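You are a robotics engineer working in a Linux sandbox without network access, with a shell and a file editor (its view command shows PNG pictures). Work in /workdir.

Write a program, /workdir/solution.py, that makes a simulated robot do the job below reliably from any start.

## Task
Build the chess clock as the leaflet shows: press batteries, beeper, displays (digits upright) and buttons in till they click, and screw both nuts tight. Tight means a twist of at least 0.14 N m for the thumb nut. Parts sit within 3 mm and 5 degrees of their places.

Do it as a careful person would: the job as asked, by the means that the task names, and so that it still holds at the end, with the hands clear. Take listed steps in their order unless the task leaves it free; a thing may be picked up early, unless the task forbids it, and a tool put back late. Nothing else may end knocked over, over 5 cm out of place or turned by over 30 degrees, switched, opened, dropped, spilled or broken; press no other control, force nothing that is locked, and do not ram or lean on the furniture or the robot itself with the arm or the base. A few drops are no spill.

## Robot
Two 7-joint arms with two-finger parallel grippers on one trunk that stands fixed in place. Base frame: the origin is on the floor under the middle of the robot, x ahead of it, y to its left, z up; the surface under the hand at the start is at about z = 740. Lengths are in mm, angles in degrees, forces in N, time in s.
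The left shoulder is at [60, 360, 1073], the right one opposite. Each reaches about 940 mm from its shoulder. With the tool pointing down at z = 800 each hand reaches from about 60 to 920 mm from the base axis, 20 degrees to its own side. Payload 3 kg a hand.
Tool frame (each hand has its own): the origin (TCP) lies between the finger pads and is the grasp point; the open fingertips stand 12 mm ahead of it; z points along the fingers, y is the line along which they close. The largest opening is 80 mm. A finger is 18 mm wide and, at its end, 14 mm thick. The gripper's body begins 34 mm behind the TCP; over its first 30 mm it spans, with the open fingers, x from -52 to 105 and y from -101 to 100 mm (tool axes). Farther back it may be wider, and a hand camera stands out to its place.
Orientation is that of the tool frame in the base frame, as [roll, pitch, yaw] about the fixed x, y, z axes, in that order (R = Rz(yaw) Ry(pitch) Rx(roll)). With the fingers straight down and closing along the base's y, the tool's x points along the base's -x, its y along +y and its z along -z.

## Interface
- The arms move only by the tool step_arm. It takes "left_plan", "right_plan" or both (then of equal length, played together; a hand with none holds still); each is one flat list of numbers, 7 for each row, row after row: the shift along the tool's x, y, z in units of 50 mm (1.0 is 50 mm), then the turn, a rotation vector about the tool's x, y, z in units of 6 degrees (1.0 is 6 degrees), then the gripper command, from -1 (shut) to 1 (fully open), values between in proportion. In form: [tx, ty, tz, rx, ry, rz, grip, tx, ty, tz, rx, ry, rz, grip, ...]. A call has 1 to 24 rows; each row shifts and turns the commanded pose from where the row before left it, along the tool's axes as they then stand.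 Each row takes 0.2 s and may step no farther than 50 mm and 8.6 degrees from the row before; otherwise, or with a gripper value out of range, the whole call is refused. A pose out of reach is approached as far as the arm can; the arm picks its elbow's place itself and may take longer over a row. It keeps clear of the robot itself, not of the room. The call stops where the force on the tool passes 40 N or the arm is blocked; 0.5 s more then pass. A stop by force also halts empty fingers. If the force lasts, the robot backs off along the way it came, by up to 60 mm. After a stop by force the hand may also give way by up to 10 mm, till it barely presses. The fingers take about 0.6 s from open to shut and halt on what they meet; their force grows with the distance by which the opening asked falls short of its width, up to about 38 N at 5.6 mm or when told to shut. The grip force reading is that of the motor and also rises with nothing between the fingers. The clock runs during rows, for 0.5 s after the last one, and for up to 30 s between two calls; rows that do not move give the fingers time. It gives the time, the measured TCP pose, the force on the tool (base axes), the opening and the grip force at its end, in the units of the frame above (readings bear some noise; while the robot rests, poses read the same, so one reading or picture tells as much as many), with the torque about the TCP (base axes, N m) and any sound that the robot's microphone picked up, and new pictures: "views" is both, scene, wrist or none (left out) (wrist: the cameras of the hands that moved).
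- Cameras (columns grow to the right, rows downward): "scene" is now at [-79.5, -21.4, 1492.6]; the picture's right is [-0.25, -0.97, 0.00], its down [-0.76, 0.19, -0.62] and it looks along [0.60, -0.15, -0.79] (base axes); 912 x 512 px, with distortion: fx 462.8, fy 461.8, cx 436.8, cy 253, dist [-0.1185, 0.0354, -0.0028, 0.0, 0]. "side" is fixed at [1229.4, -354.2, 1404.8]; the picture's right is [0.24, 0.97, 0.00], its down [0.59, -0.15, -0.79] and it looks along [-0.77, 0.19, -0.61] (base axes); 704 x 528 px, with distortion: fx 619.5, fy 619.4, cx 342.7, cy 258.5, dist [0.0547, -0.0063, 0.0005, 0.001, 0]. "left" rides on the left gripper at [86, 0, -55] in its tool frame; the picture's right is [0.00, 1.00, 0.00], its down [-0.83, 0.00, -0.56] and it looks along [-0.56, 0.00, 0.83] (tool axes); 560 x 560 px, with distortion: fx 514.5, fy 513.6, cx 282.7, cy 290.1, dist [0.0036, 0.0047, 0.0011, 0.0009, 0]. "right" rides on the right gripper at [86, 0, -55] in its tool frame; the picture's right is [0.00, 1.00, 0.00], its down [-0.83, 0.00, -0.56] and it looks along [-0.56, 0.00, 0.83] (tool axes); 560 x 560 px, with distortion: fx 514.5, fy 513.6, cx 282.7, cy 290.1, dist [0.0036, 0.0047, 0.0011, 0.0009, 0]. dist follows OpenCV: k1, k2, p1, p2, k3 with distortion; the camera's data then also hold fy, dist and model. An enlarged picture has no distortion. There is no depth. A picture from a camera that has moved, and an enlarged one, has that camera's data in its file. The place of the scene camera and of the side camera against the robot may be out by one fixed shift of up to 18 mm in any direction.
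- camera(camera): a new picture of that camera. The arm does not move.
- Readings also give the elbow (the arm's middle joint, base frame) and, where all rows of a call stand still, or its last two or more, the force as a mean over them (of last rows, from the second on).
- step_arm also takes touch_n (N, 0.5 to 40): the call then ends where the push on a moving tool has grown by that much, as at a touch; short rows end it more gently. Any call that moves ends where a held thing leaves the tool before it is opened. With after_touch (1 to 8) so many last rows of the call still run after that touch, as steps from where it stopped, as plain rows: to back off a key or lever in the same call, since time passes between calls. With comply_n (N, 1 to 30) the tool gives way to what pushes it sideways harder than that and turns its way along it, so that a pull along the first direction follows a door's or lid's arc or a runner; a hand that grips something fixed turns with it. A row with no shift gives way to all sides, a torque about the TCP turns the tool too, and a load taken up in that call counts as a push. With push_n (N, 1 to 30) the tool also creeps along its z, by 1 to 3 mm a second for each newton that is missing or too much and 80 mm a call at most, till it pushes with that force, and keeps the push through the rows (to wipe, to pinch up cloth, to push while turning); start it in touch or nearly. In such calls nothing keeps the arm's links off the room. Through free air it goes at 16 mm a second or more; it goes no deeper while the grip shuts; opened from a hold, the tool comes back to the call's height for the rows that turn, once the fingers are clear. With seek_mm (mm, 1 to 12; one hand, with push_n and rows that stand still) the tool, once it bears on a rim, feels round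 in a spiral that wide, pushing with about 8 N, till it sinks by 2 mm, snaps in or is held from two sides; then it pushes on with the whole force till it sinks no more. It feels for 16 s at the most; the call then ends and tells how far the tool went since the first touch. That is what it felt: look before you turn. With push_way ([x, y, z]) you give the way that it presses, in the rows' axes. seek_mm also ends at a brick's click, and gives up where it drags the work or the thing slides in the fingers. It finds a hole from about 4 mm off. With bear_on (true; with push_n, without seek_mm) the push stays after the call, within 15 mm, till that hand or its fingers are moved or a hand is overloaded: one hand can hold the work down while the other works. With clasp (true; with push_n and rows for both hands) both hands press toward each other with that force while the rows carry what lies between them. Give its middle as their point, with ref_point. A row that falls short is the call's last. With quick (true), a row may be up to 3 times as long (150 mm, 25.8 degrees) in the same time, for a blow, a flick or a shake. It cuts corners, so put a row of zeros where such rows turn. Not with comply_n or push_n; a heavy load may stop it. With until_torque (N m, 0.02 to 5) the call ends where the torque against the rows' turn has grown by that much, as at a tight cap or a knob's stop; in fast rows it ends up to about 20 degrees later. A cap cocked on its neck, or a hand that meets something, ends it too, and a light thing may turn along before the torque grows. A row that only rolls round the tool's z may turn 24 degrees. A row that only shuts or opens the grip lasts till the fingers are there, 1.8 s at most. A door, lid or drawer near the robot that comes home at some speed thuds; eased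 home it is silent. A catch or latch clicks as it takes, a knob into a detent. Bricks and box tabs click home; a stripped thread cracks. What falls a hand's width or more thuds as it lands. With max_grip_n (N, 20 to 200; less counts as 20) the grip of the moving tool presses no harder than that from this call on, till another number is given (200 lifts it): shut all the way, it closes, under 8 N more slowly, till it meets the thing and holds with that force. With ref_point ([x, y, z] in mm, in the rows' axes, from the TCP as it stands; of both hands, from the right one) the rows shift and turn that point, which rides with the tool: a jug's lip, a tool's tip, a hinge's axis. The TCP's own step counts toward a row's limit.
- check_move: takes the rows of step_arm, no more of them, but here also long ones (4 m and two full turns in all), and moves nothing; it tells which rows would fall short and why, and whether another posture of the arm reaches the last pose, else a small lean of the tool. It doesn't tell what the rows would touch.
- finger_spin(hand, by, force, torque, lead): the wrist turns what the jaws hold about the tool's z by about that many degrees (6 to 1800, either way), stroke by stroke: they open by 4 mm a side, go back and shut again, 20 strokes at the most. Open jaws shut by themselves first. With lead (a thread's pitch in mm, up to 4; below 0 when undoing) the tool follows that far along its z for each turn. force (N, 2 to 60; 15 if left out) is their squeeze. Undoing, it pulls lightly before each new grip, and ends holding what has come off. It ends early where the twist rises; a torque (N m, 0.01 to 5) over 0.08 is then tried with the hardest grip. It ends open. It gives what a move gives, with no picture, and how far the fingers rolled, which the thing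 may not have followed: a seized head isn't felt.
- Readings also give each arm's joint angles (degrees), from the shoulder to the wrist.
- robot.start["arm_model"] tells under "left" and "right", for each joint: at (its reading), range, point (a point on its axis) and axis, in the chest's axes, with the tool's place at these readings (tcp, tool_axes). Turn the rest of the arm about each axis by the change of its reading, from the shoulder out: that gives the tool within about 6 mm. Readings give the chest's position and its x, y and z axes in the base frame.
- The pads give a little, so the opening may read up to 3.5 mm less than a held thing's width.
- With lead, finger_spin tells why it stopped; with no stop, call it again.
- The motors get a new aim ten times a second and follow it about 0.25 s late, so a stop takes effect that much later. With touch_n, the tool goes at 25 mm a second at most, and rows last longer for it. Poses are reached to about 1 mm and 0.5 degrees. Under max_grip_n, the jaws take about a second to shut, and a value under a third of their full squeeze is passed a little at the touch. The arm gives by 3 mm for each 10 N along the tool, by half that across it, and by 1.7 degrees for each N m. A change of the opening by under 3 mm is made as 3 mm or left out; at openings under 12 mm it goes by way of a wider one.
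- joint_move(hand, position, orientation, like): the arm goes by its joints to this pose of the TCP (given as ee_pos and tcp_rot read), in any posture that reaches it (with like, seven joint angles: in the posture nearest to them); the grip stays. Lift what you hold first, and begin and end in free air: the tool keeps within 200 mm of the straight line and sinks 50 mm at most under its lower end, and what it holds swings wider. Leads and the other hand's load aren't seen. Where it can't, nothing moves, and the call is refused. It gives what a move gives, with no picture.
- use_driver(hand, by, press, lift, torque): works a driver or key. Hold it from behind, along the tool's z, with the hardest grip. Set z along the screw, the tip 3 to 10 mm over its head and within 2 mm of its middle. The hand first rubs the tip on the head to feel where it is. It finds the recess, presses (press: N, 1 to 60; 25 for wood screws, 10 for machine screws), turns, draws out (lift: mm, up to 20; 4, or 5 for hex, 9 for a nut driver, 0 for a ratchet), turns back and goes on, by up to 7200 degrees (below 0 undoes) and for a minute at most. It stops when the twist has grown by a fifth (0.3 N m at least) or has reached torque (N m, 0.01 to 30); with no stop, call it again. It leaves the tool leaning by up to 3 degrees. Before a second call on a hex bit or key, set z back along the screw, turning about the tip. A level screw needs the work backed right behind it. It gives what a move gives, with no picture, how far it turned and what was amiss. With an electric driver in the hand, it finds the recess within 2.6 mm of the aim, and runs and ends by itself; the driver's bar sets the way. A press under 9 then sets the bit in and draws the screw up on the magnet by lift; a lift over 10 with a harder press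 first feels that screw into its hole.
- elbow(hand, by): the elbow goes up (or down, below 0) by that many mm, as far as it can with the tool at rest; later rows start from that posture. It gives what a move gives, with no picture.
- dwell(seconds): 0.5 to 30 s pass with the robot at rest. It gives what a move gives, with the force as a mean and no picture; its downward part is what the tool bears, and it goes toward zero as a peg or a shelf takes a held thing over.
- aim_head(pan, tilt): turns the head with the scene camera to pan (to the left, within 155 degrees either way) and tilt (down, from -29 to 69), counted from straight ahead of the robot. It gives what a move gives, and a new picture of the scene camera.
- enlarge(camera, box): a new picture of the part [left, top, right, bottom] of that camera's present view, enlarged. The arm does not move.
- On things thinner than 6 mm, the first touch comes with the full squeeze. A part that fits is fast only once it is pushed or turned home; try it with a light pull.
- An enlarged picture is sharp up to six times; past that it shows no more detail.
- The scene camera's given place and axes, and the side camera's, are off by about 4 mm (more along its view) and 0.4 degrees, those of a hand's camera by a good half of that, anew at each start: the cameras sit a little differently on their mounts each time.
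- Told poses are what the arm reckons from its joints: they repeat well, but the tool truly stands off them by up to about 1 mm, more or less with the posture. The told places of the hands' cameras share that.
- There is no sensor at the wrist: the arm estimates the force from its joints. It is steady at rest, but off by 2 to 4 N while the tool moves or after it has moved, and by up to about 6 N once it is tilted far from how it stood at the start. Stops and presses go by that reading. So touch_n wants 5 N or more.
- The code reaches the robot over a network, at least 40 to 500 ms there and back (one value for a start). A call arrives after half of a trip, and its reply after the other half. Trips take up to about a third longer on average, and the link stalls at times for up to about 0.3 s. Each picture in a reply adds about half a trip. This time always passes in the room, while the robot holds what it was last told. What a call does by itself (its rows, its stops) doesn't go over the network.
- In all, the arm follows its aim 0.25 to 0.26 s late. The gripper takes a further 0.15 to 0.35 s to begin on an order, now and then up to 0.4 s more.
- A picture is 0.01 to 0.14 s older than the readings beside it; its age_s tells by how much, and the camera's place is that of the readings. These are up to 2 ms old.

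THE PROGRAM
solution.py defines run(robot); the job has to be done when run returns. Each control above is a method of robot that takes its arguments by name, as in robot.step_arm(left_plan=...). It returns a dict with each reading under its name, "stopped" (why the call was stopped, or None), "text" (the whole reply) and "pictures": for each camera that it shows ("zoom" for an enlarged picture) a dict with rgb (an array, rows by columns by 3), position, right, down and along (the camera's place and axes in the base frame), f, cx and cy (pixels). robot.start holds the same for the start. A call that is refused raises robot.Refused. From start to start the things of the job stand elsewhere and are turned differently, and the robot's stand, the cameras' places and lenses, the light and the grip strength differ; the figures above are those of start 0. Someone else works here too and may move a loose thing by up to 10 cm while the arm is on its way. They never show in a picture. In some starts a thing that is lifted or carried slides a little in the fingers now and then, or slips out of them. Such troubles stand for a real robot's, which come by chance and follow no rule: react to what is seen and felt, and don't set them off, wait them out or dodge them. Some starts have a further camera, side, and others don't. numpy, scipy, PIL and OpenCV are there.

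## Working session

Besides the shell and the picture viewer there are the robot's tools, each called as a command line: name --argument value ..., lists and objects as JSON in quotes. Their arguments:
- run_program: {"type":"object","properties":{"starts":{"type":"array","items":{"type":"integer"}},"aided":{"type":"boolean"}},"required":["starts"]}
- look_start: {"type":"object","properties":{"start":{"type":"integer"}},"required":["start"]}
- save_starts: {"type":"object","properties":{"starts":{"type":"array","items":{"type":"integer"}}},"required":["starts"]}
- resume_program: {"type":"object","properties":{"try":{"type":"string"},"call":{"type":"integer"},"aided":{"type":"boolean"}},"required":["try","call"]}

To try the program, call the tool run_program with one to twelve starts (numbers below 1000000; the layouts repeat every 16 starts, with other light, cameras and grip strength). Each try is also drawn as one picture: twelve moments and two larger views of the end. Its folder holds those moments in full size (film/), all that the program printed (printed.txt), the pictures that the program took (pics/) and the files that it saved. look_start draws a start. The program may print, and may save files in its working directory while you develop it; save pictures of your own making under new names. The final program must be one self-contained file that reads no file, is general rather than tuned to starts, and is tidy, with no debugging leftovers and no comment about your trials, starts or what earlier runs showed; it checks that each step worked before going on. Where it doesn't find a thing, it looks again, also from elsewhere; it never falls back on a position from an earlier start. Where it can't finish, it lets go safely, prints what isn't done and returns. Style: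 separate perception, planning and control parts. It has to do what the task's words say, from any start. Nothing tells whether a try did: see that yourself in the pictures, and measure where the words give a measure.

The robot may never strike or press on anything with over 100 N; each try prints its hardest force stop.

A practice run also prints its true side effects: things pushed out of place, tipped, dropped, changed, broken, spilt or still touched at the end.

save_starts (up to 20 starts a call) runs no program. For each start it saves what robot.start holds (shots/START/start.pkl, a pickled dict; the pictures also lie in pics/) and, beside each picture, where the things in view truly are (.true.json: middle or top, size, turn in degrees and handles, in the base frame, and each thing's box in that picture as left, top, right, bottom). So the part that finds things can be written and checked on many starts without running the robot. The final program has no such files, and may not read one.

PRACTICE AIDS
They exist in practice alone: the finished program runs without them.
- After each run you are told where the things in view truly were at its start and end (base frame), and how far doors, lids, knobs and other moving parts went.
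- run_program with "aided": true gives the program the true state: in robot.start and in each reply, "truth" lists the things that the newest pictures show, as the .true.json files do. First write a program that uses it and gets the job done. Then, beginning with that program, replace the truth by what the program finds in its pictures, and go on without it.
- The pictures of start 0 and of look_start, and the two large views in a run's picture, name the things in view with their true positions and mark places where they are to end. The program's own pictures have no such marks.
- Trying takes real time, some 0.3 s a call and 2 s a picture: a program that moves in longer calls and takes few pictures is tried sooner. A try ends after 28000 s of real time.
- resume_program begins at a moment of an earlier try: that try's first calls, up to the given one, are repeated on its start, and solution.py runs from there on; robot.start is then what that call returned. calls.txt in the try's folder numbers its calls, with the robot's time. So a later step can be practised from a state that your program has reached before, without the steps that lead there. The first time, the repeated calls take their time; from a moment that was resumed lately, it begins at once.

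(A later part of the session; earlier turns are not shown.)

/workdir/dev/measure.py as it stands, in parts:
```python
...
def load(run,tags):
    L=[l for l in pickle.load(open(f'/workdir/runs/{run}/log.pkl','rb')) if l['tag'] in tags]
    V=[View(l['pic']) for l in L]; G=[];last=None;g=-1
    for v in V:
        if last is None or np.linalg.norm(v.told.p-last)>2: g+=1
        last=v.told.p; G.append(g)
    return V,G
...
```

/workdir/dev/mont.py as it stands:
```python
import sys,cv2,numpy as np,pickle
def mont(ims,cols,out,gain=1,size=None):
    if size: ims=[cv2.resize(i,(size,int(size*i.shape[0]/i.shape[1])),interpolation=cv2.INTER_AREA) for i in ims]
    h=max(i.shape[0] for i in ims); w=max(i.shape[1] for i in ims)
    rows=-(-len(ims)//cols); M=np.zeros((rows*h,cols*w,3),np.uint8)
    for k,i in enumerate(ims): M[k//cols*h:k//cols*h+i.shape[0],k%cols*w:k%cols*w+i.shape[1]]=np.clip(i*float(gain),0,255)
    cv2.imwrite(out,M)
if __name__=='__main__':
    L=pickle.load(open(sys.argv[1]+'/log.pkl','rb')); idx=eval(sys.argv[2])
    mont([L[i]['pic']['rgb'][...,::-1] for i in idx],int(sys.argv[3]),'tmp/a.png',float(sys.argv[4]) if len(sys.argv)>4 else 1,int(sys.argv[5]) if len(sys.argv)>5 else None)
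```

View /workdir/tmp/b.png

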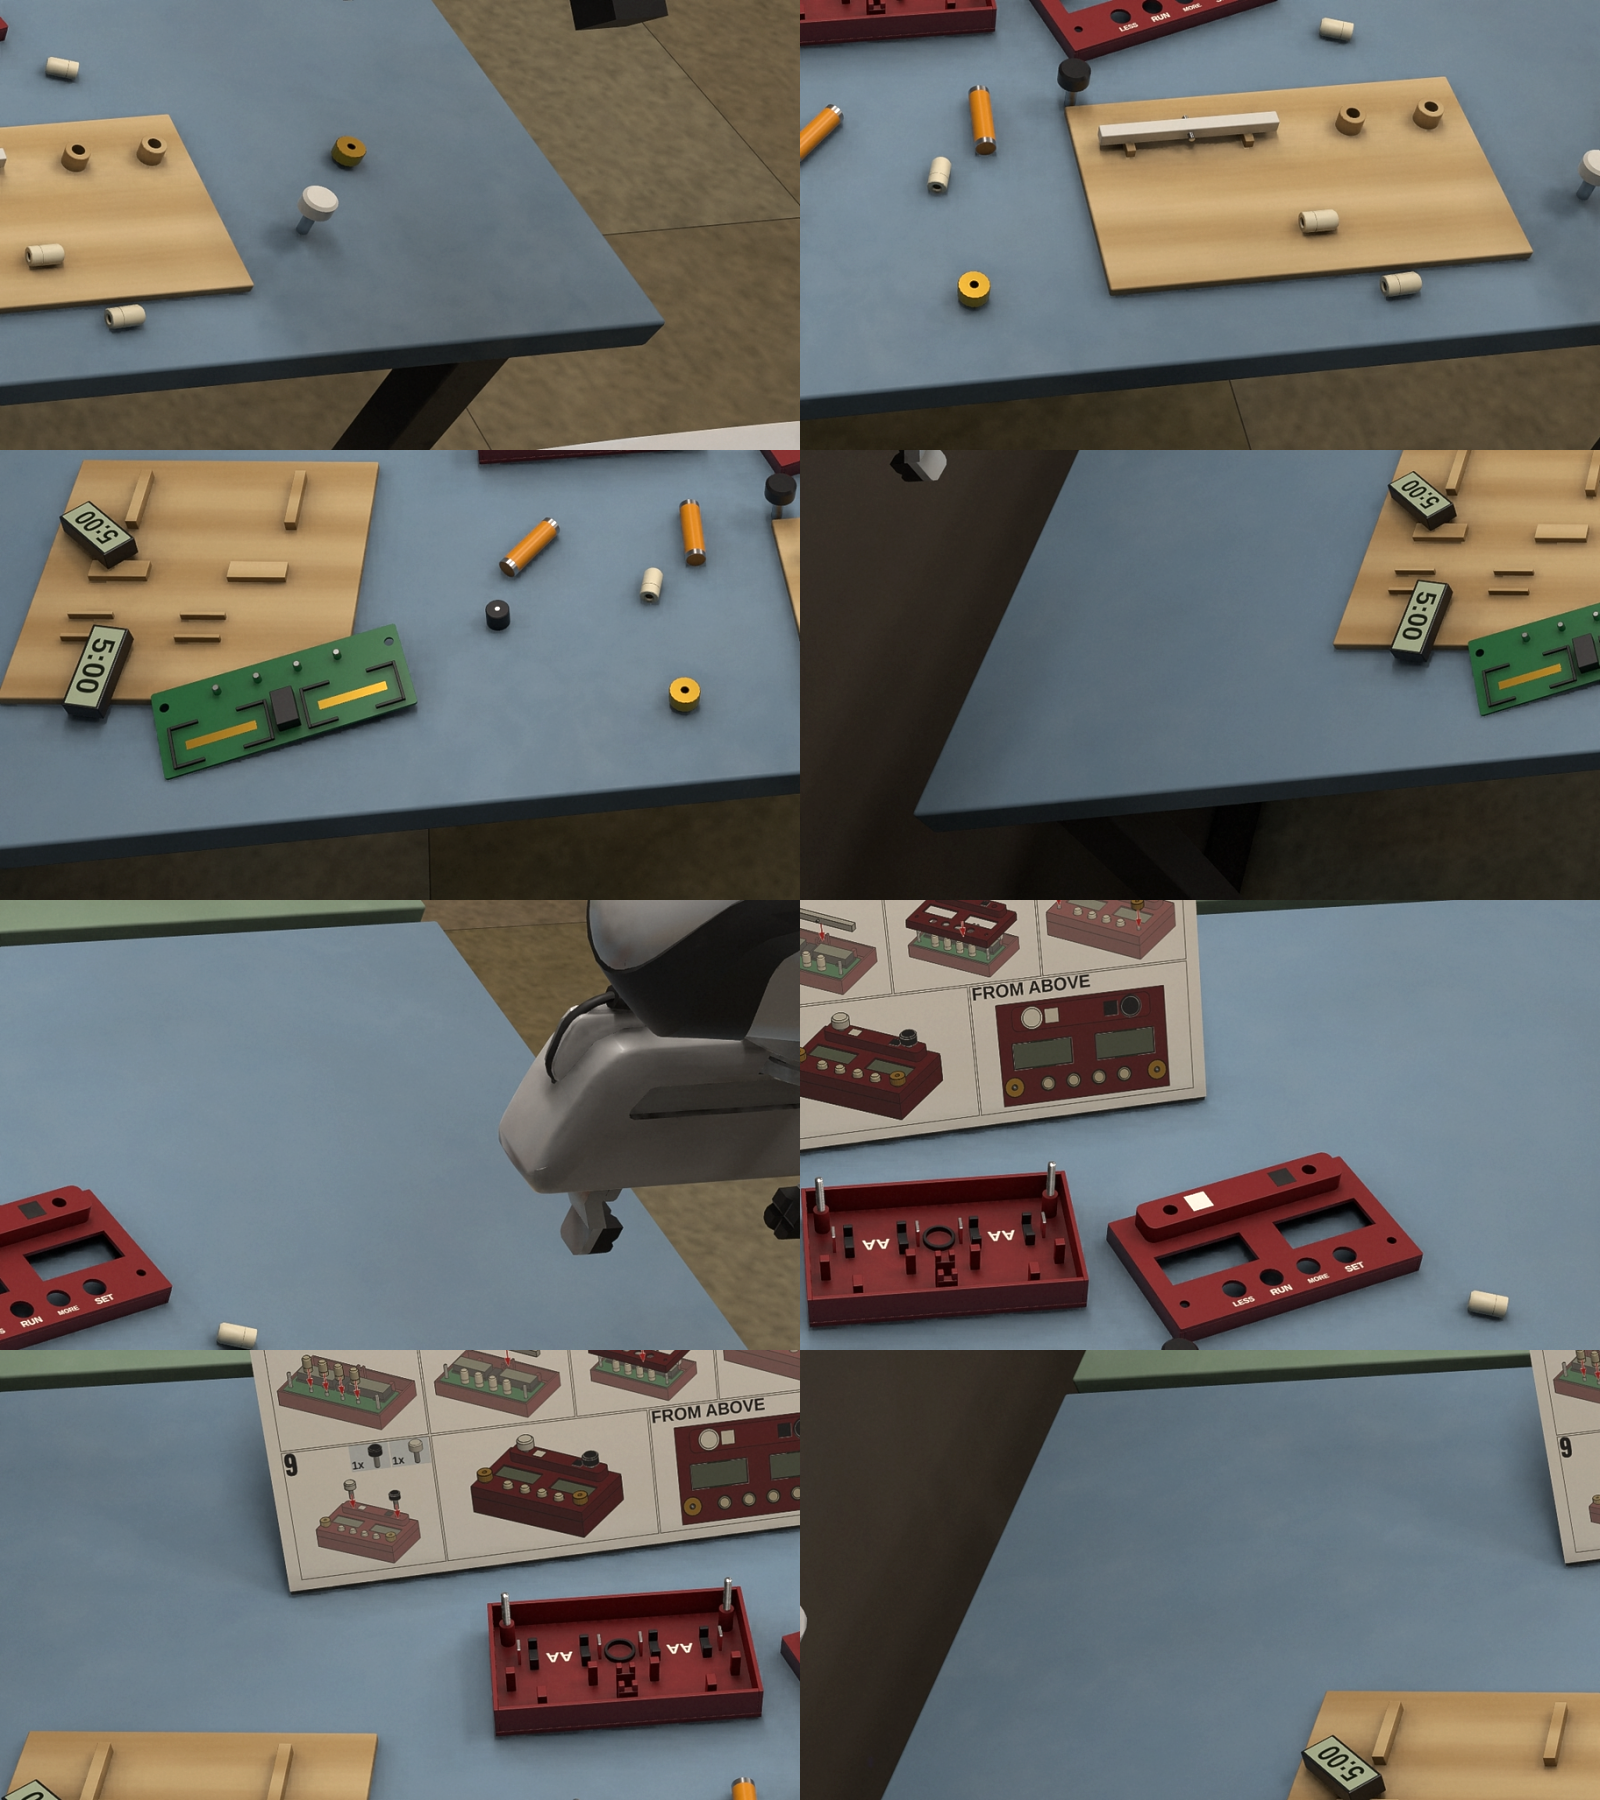

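View /workdir/tmp/a.png

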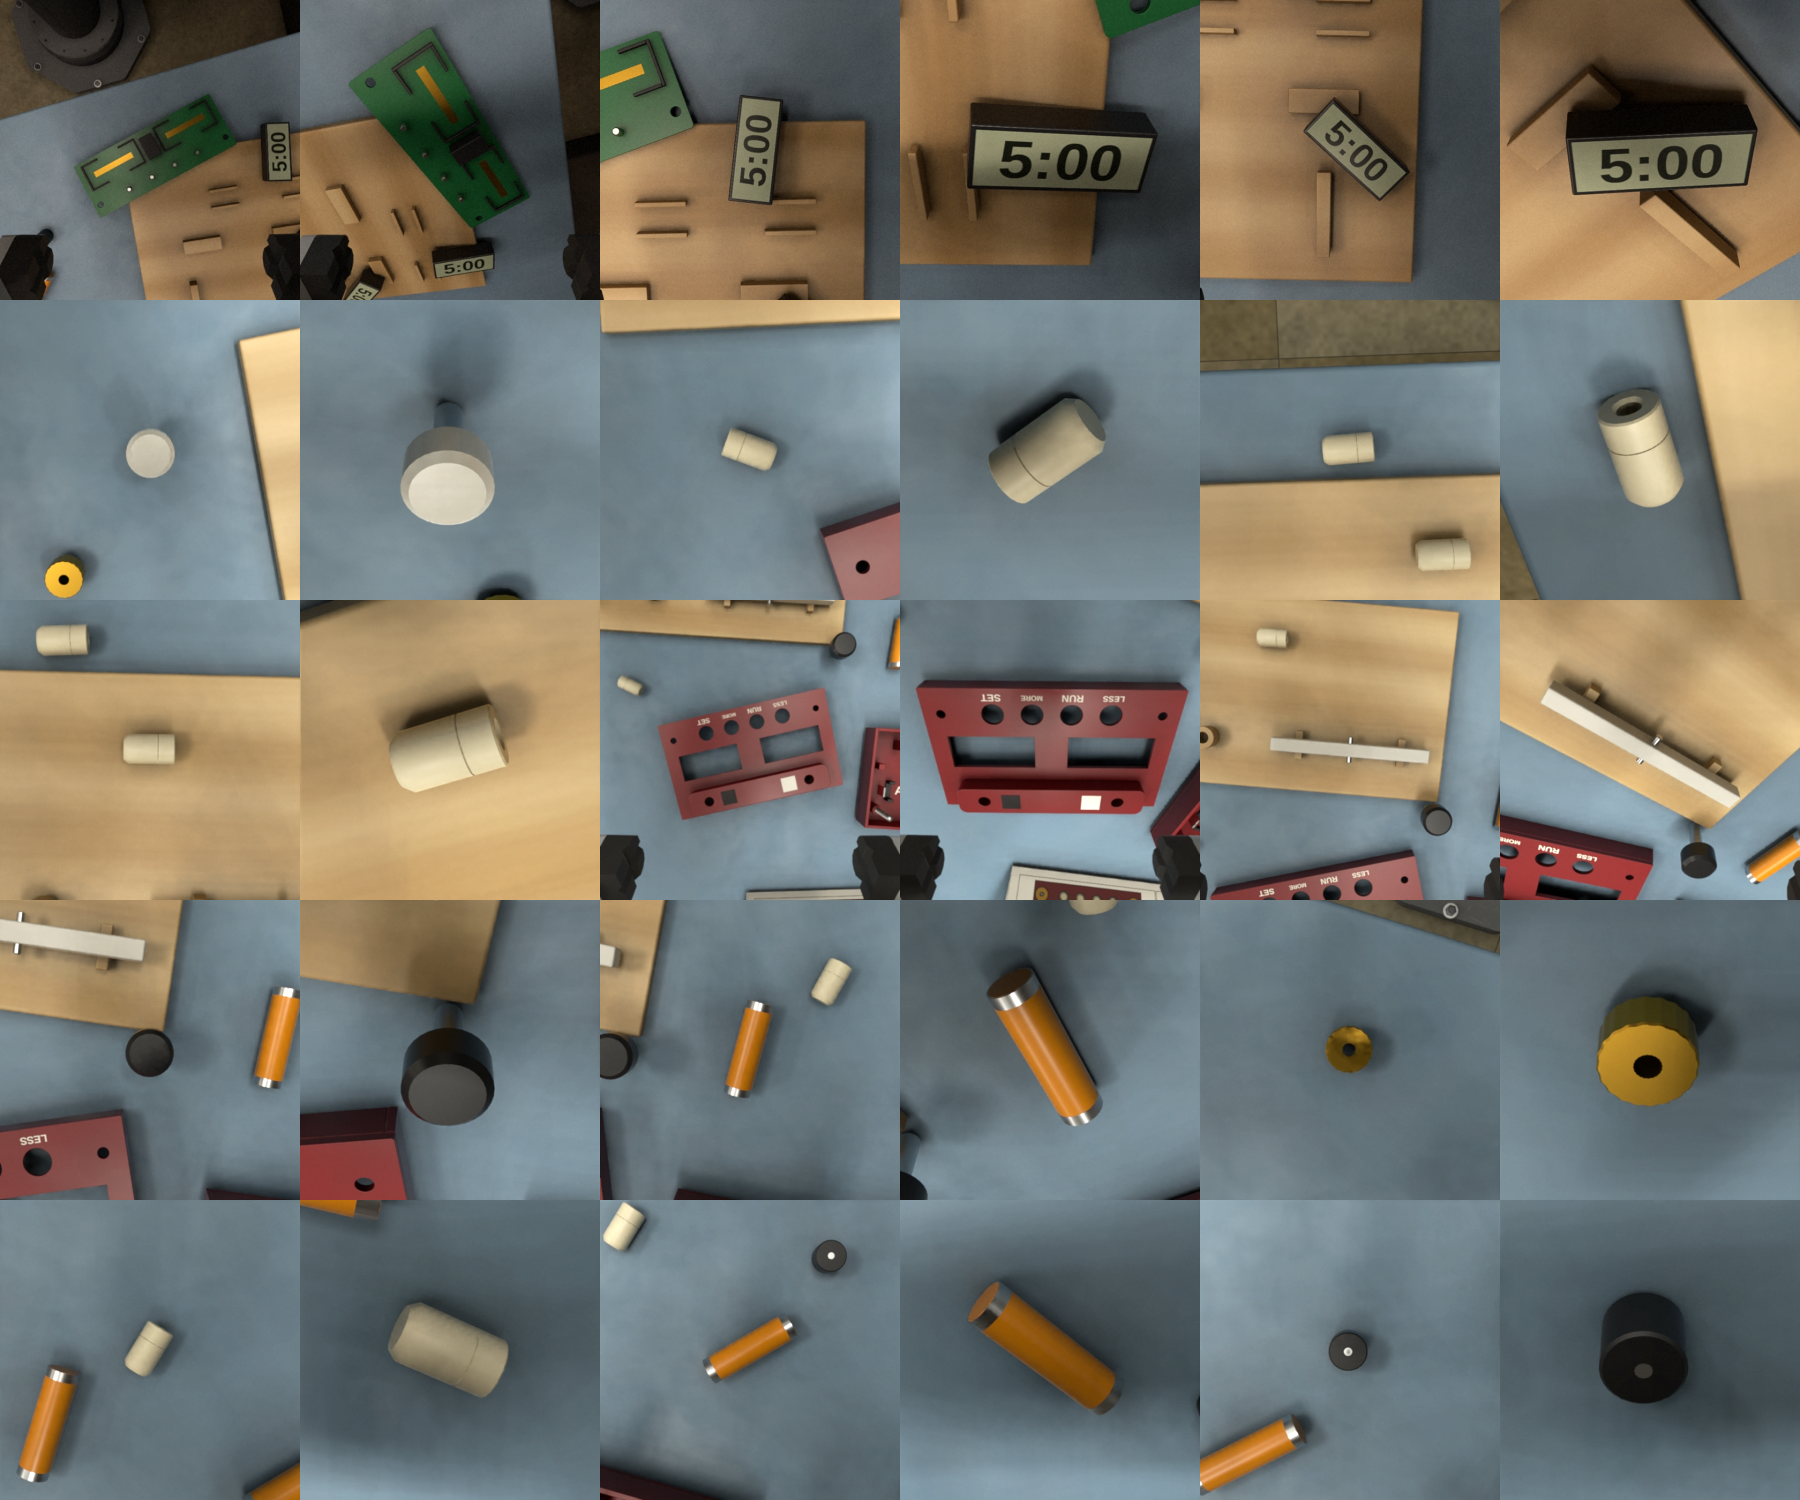

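```bash
cd /workdir && python3 -c "
import pickle
L=pickle.load(open('runs/005_start6/log.pkl','rb'))
for i,l in enumerate(L): print(i,l['tag'],round(l['pic']['f']),end=' | ')
print()
L=pickle.load(open('runs/004_start4/log.pkl','rb'))
for i,l in enumerate(L): print(i,l['tag'],round(l['pic']['f']),end=' | ')
print(L[0].keys())
"; cat dev/rect.py; cat shots/0/pics/000_scene.true.json | head -c 1500
```

```text
0 clock case 514 | 1 clock casez 1026 | 2 clock casez 1027 | 3 clock casez 1029 | 4 clock casez 1029 | 5 clock case 514 | 6 clock casez 1026 | 7 clock casez 1027 | 8 clock casez 1029 | 9 clock casez 1029 | 10 clock case 514 | 11 clock casez 1026 | 12 clock casez 1027 | 13 clock casez 1029 | 14 clock casez 1029 | 15 clock case 514 | 16 clock casez 1026 | 17 clock casez 1027 | 18 clock casez 1029 | 19 clock casez 1029 | 20 clock case 514 | 21 clock case 514 | 22 clock case 514 | 23 clock cover 514 | 24 clock coverz 1026 | 25 clock coverz 1027 | 26 clock coverz 1029 | 27 clock coverz 1029 | 28 clock cover 514 | 29 clock coverz 1026 | 30 clock coverz 1027 | 31 clock coverz 1029 | 32 clock coverz 1029 | 33 clock cover 514 | 34 clock coverz 1026 | 35 clock coverz 1027 | 36 clock coverz 1029 | 37 clock coverz 1029 | 38 clock cover 514 | 39 clock coverz 1026 | 40 clock coverz 1027 | 41 clock coverz 1029 | 42 clock coverz 1029 | 43 clock cover 514 | 44 clock cover 514 | 45 clock cover 514 | 46 circuit board 514 | 47 circuit boardz 1026 | 48 circuit boardz 1027 | 49 circuit boardz 1029 | 50 circuit boardz 1029 | 51 circuit board 514 | 52 circuit boardz 1026 | 53 circuit boardz 1027 | 54 circuit boardz 1029 | 55 circuit boardz 1029 | 56 circuit board 514 | 57 circuit boardz 1026 | 58 circuit boardz 1027 | 59 circuit boardz 1029 | 60 circuit boardz 1029 | 61 circuit board 514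 | 62 circuit boardz 1026 | 63 circuit boardz 1027 | 64 circuit boardz 1029 | 65 circuit boardz 1029 | 66 circuit board 514 | 67 circuit board 514 | 68 circuit board 514 | 
0 push button 3198 | 1 push button 3198 | 2 push button 3198 | 3 white plunger 2054 | 4 white plunger 2054 | 5 white plunger 2054 | 6 beeper 3198 | 7 beeper 3198 | 8 beeper 3198 | 9 thumb nut 3060 | 10 thumb nut 3060 | 11 thumb nut 3060 | 12 rocker bar 719 | 13 rocker bar 719 | 14 rocker bar 719 | 15 battery 1597 | 16 battery 1597 | 17 battery 1597 | 18 clock display 1438 | 19 clock display 1438 | 20 clock display 1438 | 21 hand 514 | 22 hand 1438 | 23 hand 514 | 24 hand 1438 | 25 own 514 | 26 own 514 | dict_keys(['tag', 'cam', 'pic', 'truth', 'read'])
import sys,pickle,cv2,numpy as np
def rect(pic,origin,yaw,z,w,h,s):
    c,sn=np.cos(np.radians(yaw)),np.sin(np.radians(yaw))
    X,Y=np.meshgrid((np.arange(w*s)+.5)/s-w/2, h/2-(np.arange(h*s)+.5)/s)
    P=np.stack([origin[0]+c*X-sn*Y,origin[1]+sn*X+c*Y,X*0+z],-1)-pic['position']
    d=P@pic['along']; u=P@pic['right']/d*pic['f']+pic['cx']; v=P@pic['down']/d*pic['f']+pic['cy']
    im=cv2.remap(np.ascontiguousarray(pic['rgb'][...,::-1]),u.astype('f4'),v.astype('f4'),cv2.INTER_CUBIC)
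    return im
def grid(im,w,h,s,step=10):
    im=im.copy()
    for x in range(-(w//2//step)*step,w//2+1,step):
        u=int((x+w/2)*s); im[::4,min(u,im.shape[1]-1)]=(0,255,255); cv2.putText(im,str(x),(u+2,12),0,.4,(255,255,255))
    for y in range(-(h//2//step)*step,h//2+1,step):
        v=int((h/2-y)*s); im[min(v,im.shape[0]-1),::4]=(0,255,255); cv2.putText(im,str(y),(2,v-2),0,.4,(255,255,255))
    return im
{"time_s": 0.0, "things": [{"name": "clock case", "centre": [690.0, -85.0, 764.0], "size": [170.0, 100.0, 49.0], "yaw": 90.0, "tilt": 0, "foot_top_z": [740.0, 789.0], "box": [341, 162, 423, 214]}, {"name": "circuit board", "centre": [441.0, 133.0, 755.0], "size": [160.0, 60.0, 14.0], "yaw": 103.0, "tilt": 8, "foot_top_z": [740.0, 769.0], "box": [247, 269, 337, 329]}, {"name": "rocker bar", "centre": [522.0, -280.0, 760.0], "size": [120.0, 20.0, 10.0], "yaw": -90.0, "tilt": 0, "foot_top_z": [755.0, 765.0], "box": [458, 216, 514, 233]}, {"name": "clock cover", "centre": [676.0, -288.0, 754.0], "size": [170.0, 100.0, 28.0], "yaw": -74.0, "tilt": 0, "foot_top_z": [740.0, 768.0], "box": [427, 153, 511, 207]}, {"name": "white plunger", "centre": [454.0, -529.0, 758.0], "size": [22.0, 22.0, 37.0], "yaw": -108.0, "tilt": 0, "foot_top_z": [740.0, 777.0], "box": [602, 217, 614, 233]}, {"name": "black plunger", "centre": [568.0, -211.0, 758.0], "size": [22.0, 22.0, 37.0], "yaw": 171.0, "tilt": 0, "foot_top_z": [740.0, 777.0], "box": [443, 206, 455, 221]}, {"name": "battery", "centre": [553.0, -32.0, 747.0], "size": [50.0, 14.0, 15.0], "yaw": 137.0, "tilt": 0, "foot_top_z": [740.0, 754.0], "box": [358, 229, 377, 250]}, {"name": "battery", "centre": [554.0, -147.0, 747.0], "size": [50.0, 14.0, 15.0], "yaw": -3.0, "tilt": 0, "foot_top_z": [740.0, 754.0], "box": [416, 218, 427, 240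]}, {"name": "beeper", "centre": [495.0, -6.0, 747.0], "size": [16.0, 16.0, 15.0], "yaw": 149.0, "tilt": 0, "fo
```

```bash
cd /workdir && python3 dev/mont.py runs/005_start6 "[47,48,49,50,52,53,54,55,2,3,7,9]" 4 1.6 460; cp tmp/a.png tmp/b.png; python3 dev/mont.py runs/004_start4 "[0,1,3,4,6,9,10,15,18,19]" 5 1.3 380
```

```text
(no output)
```

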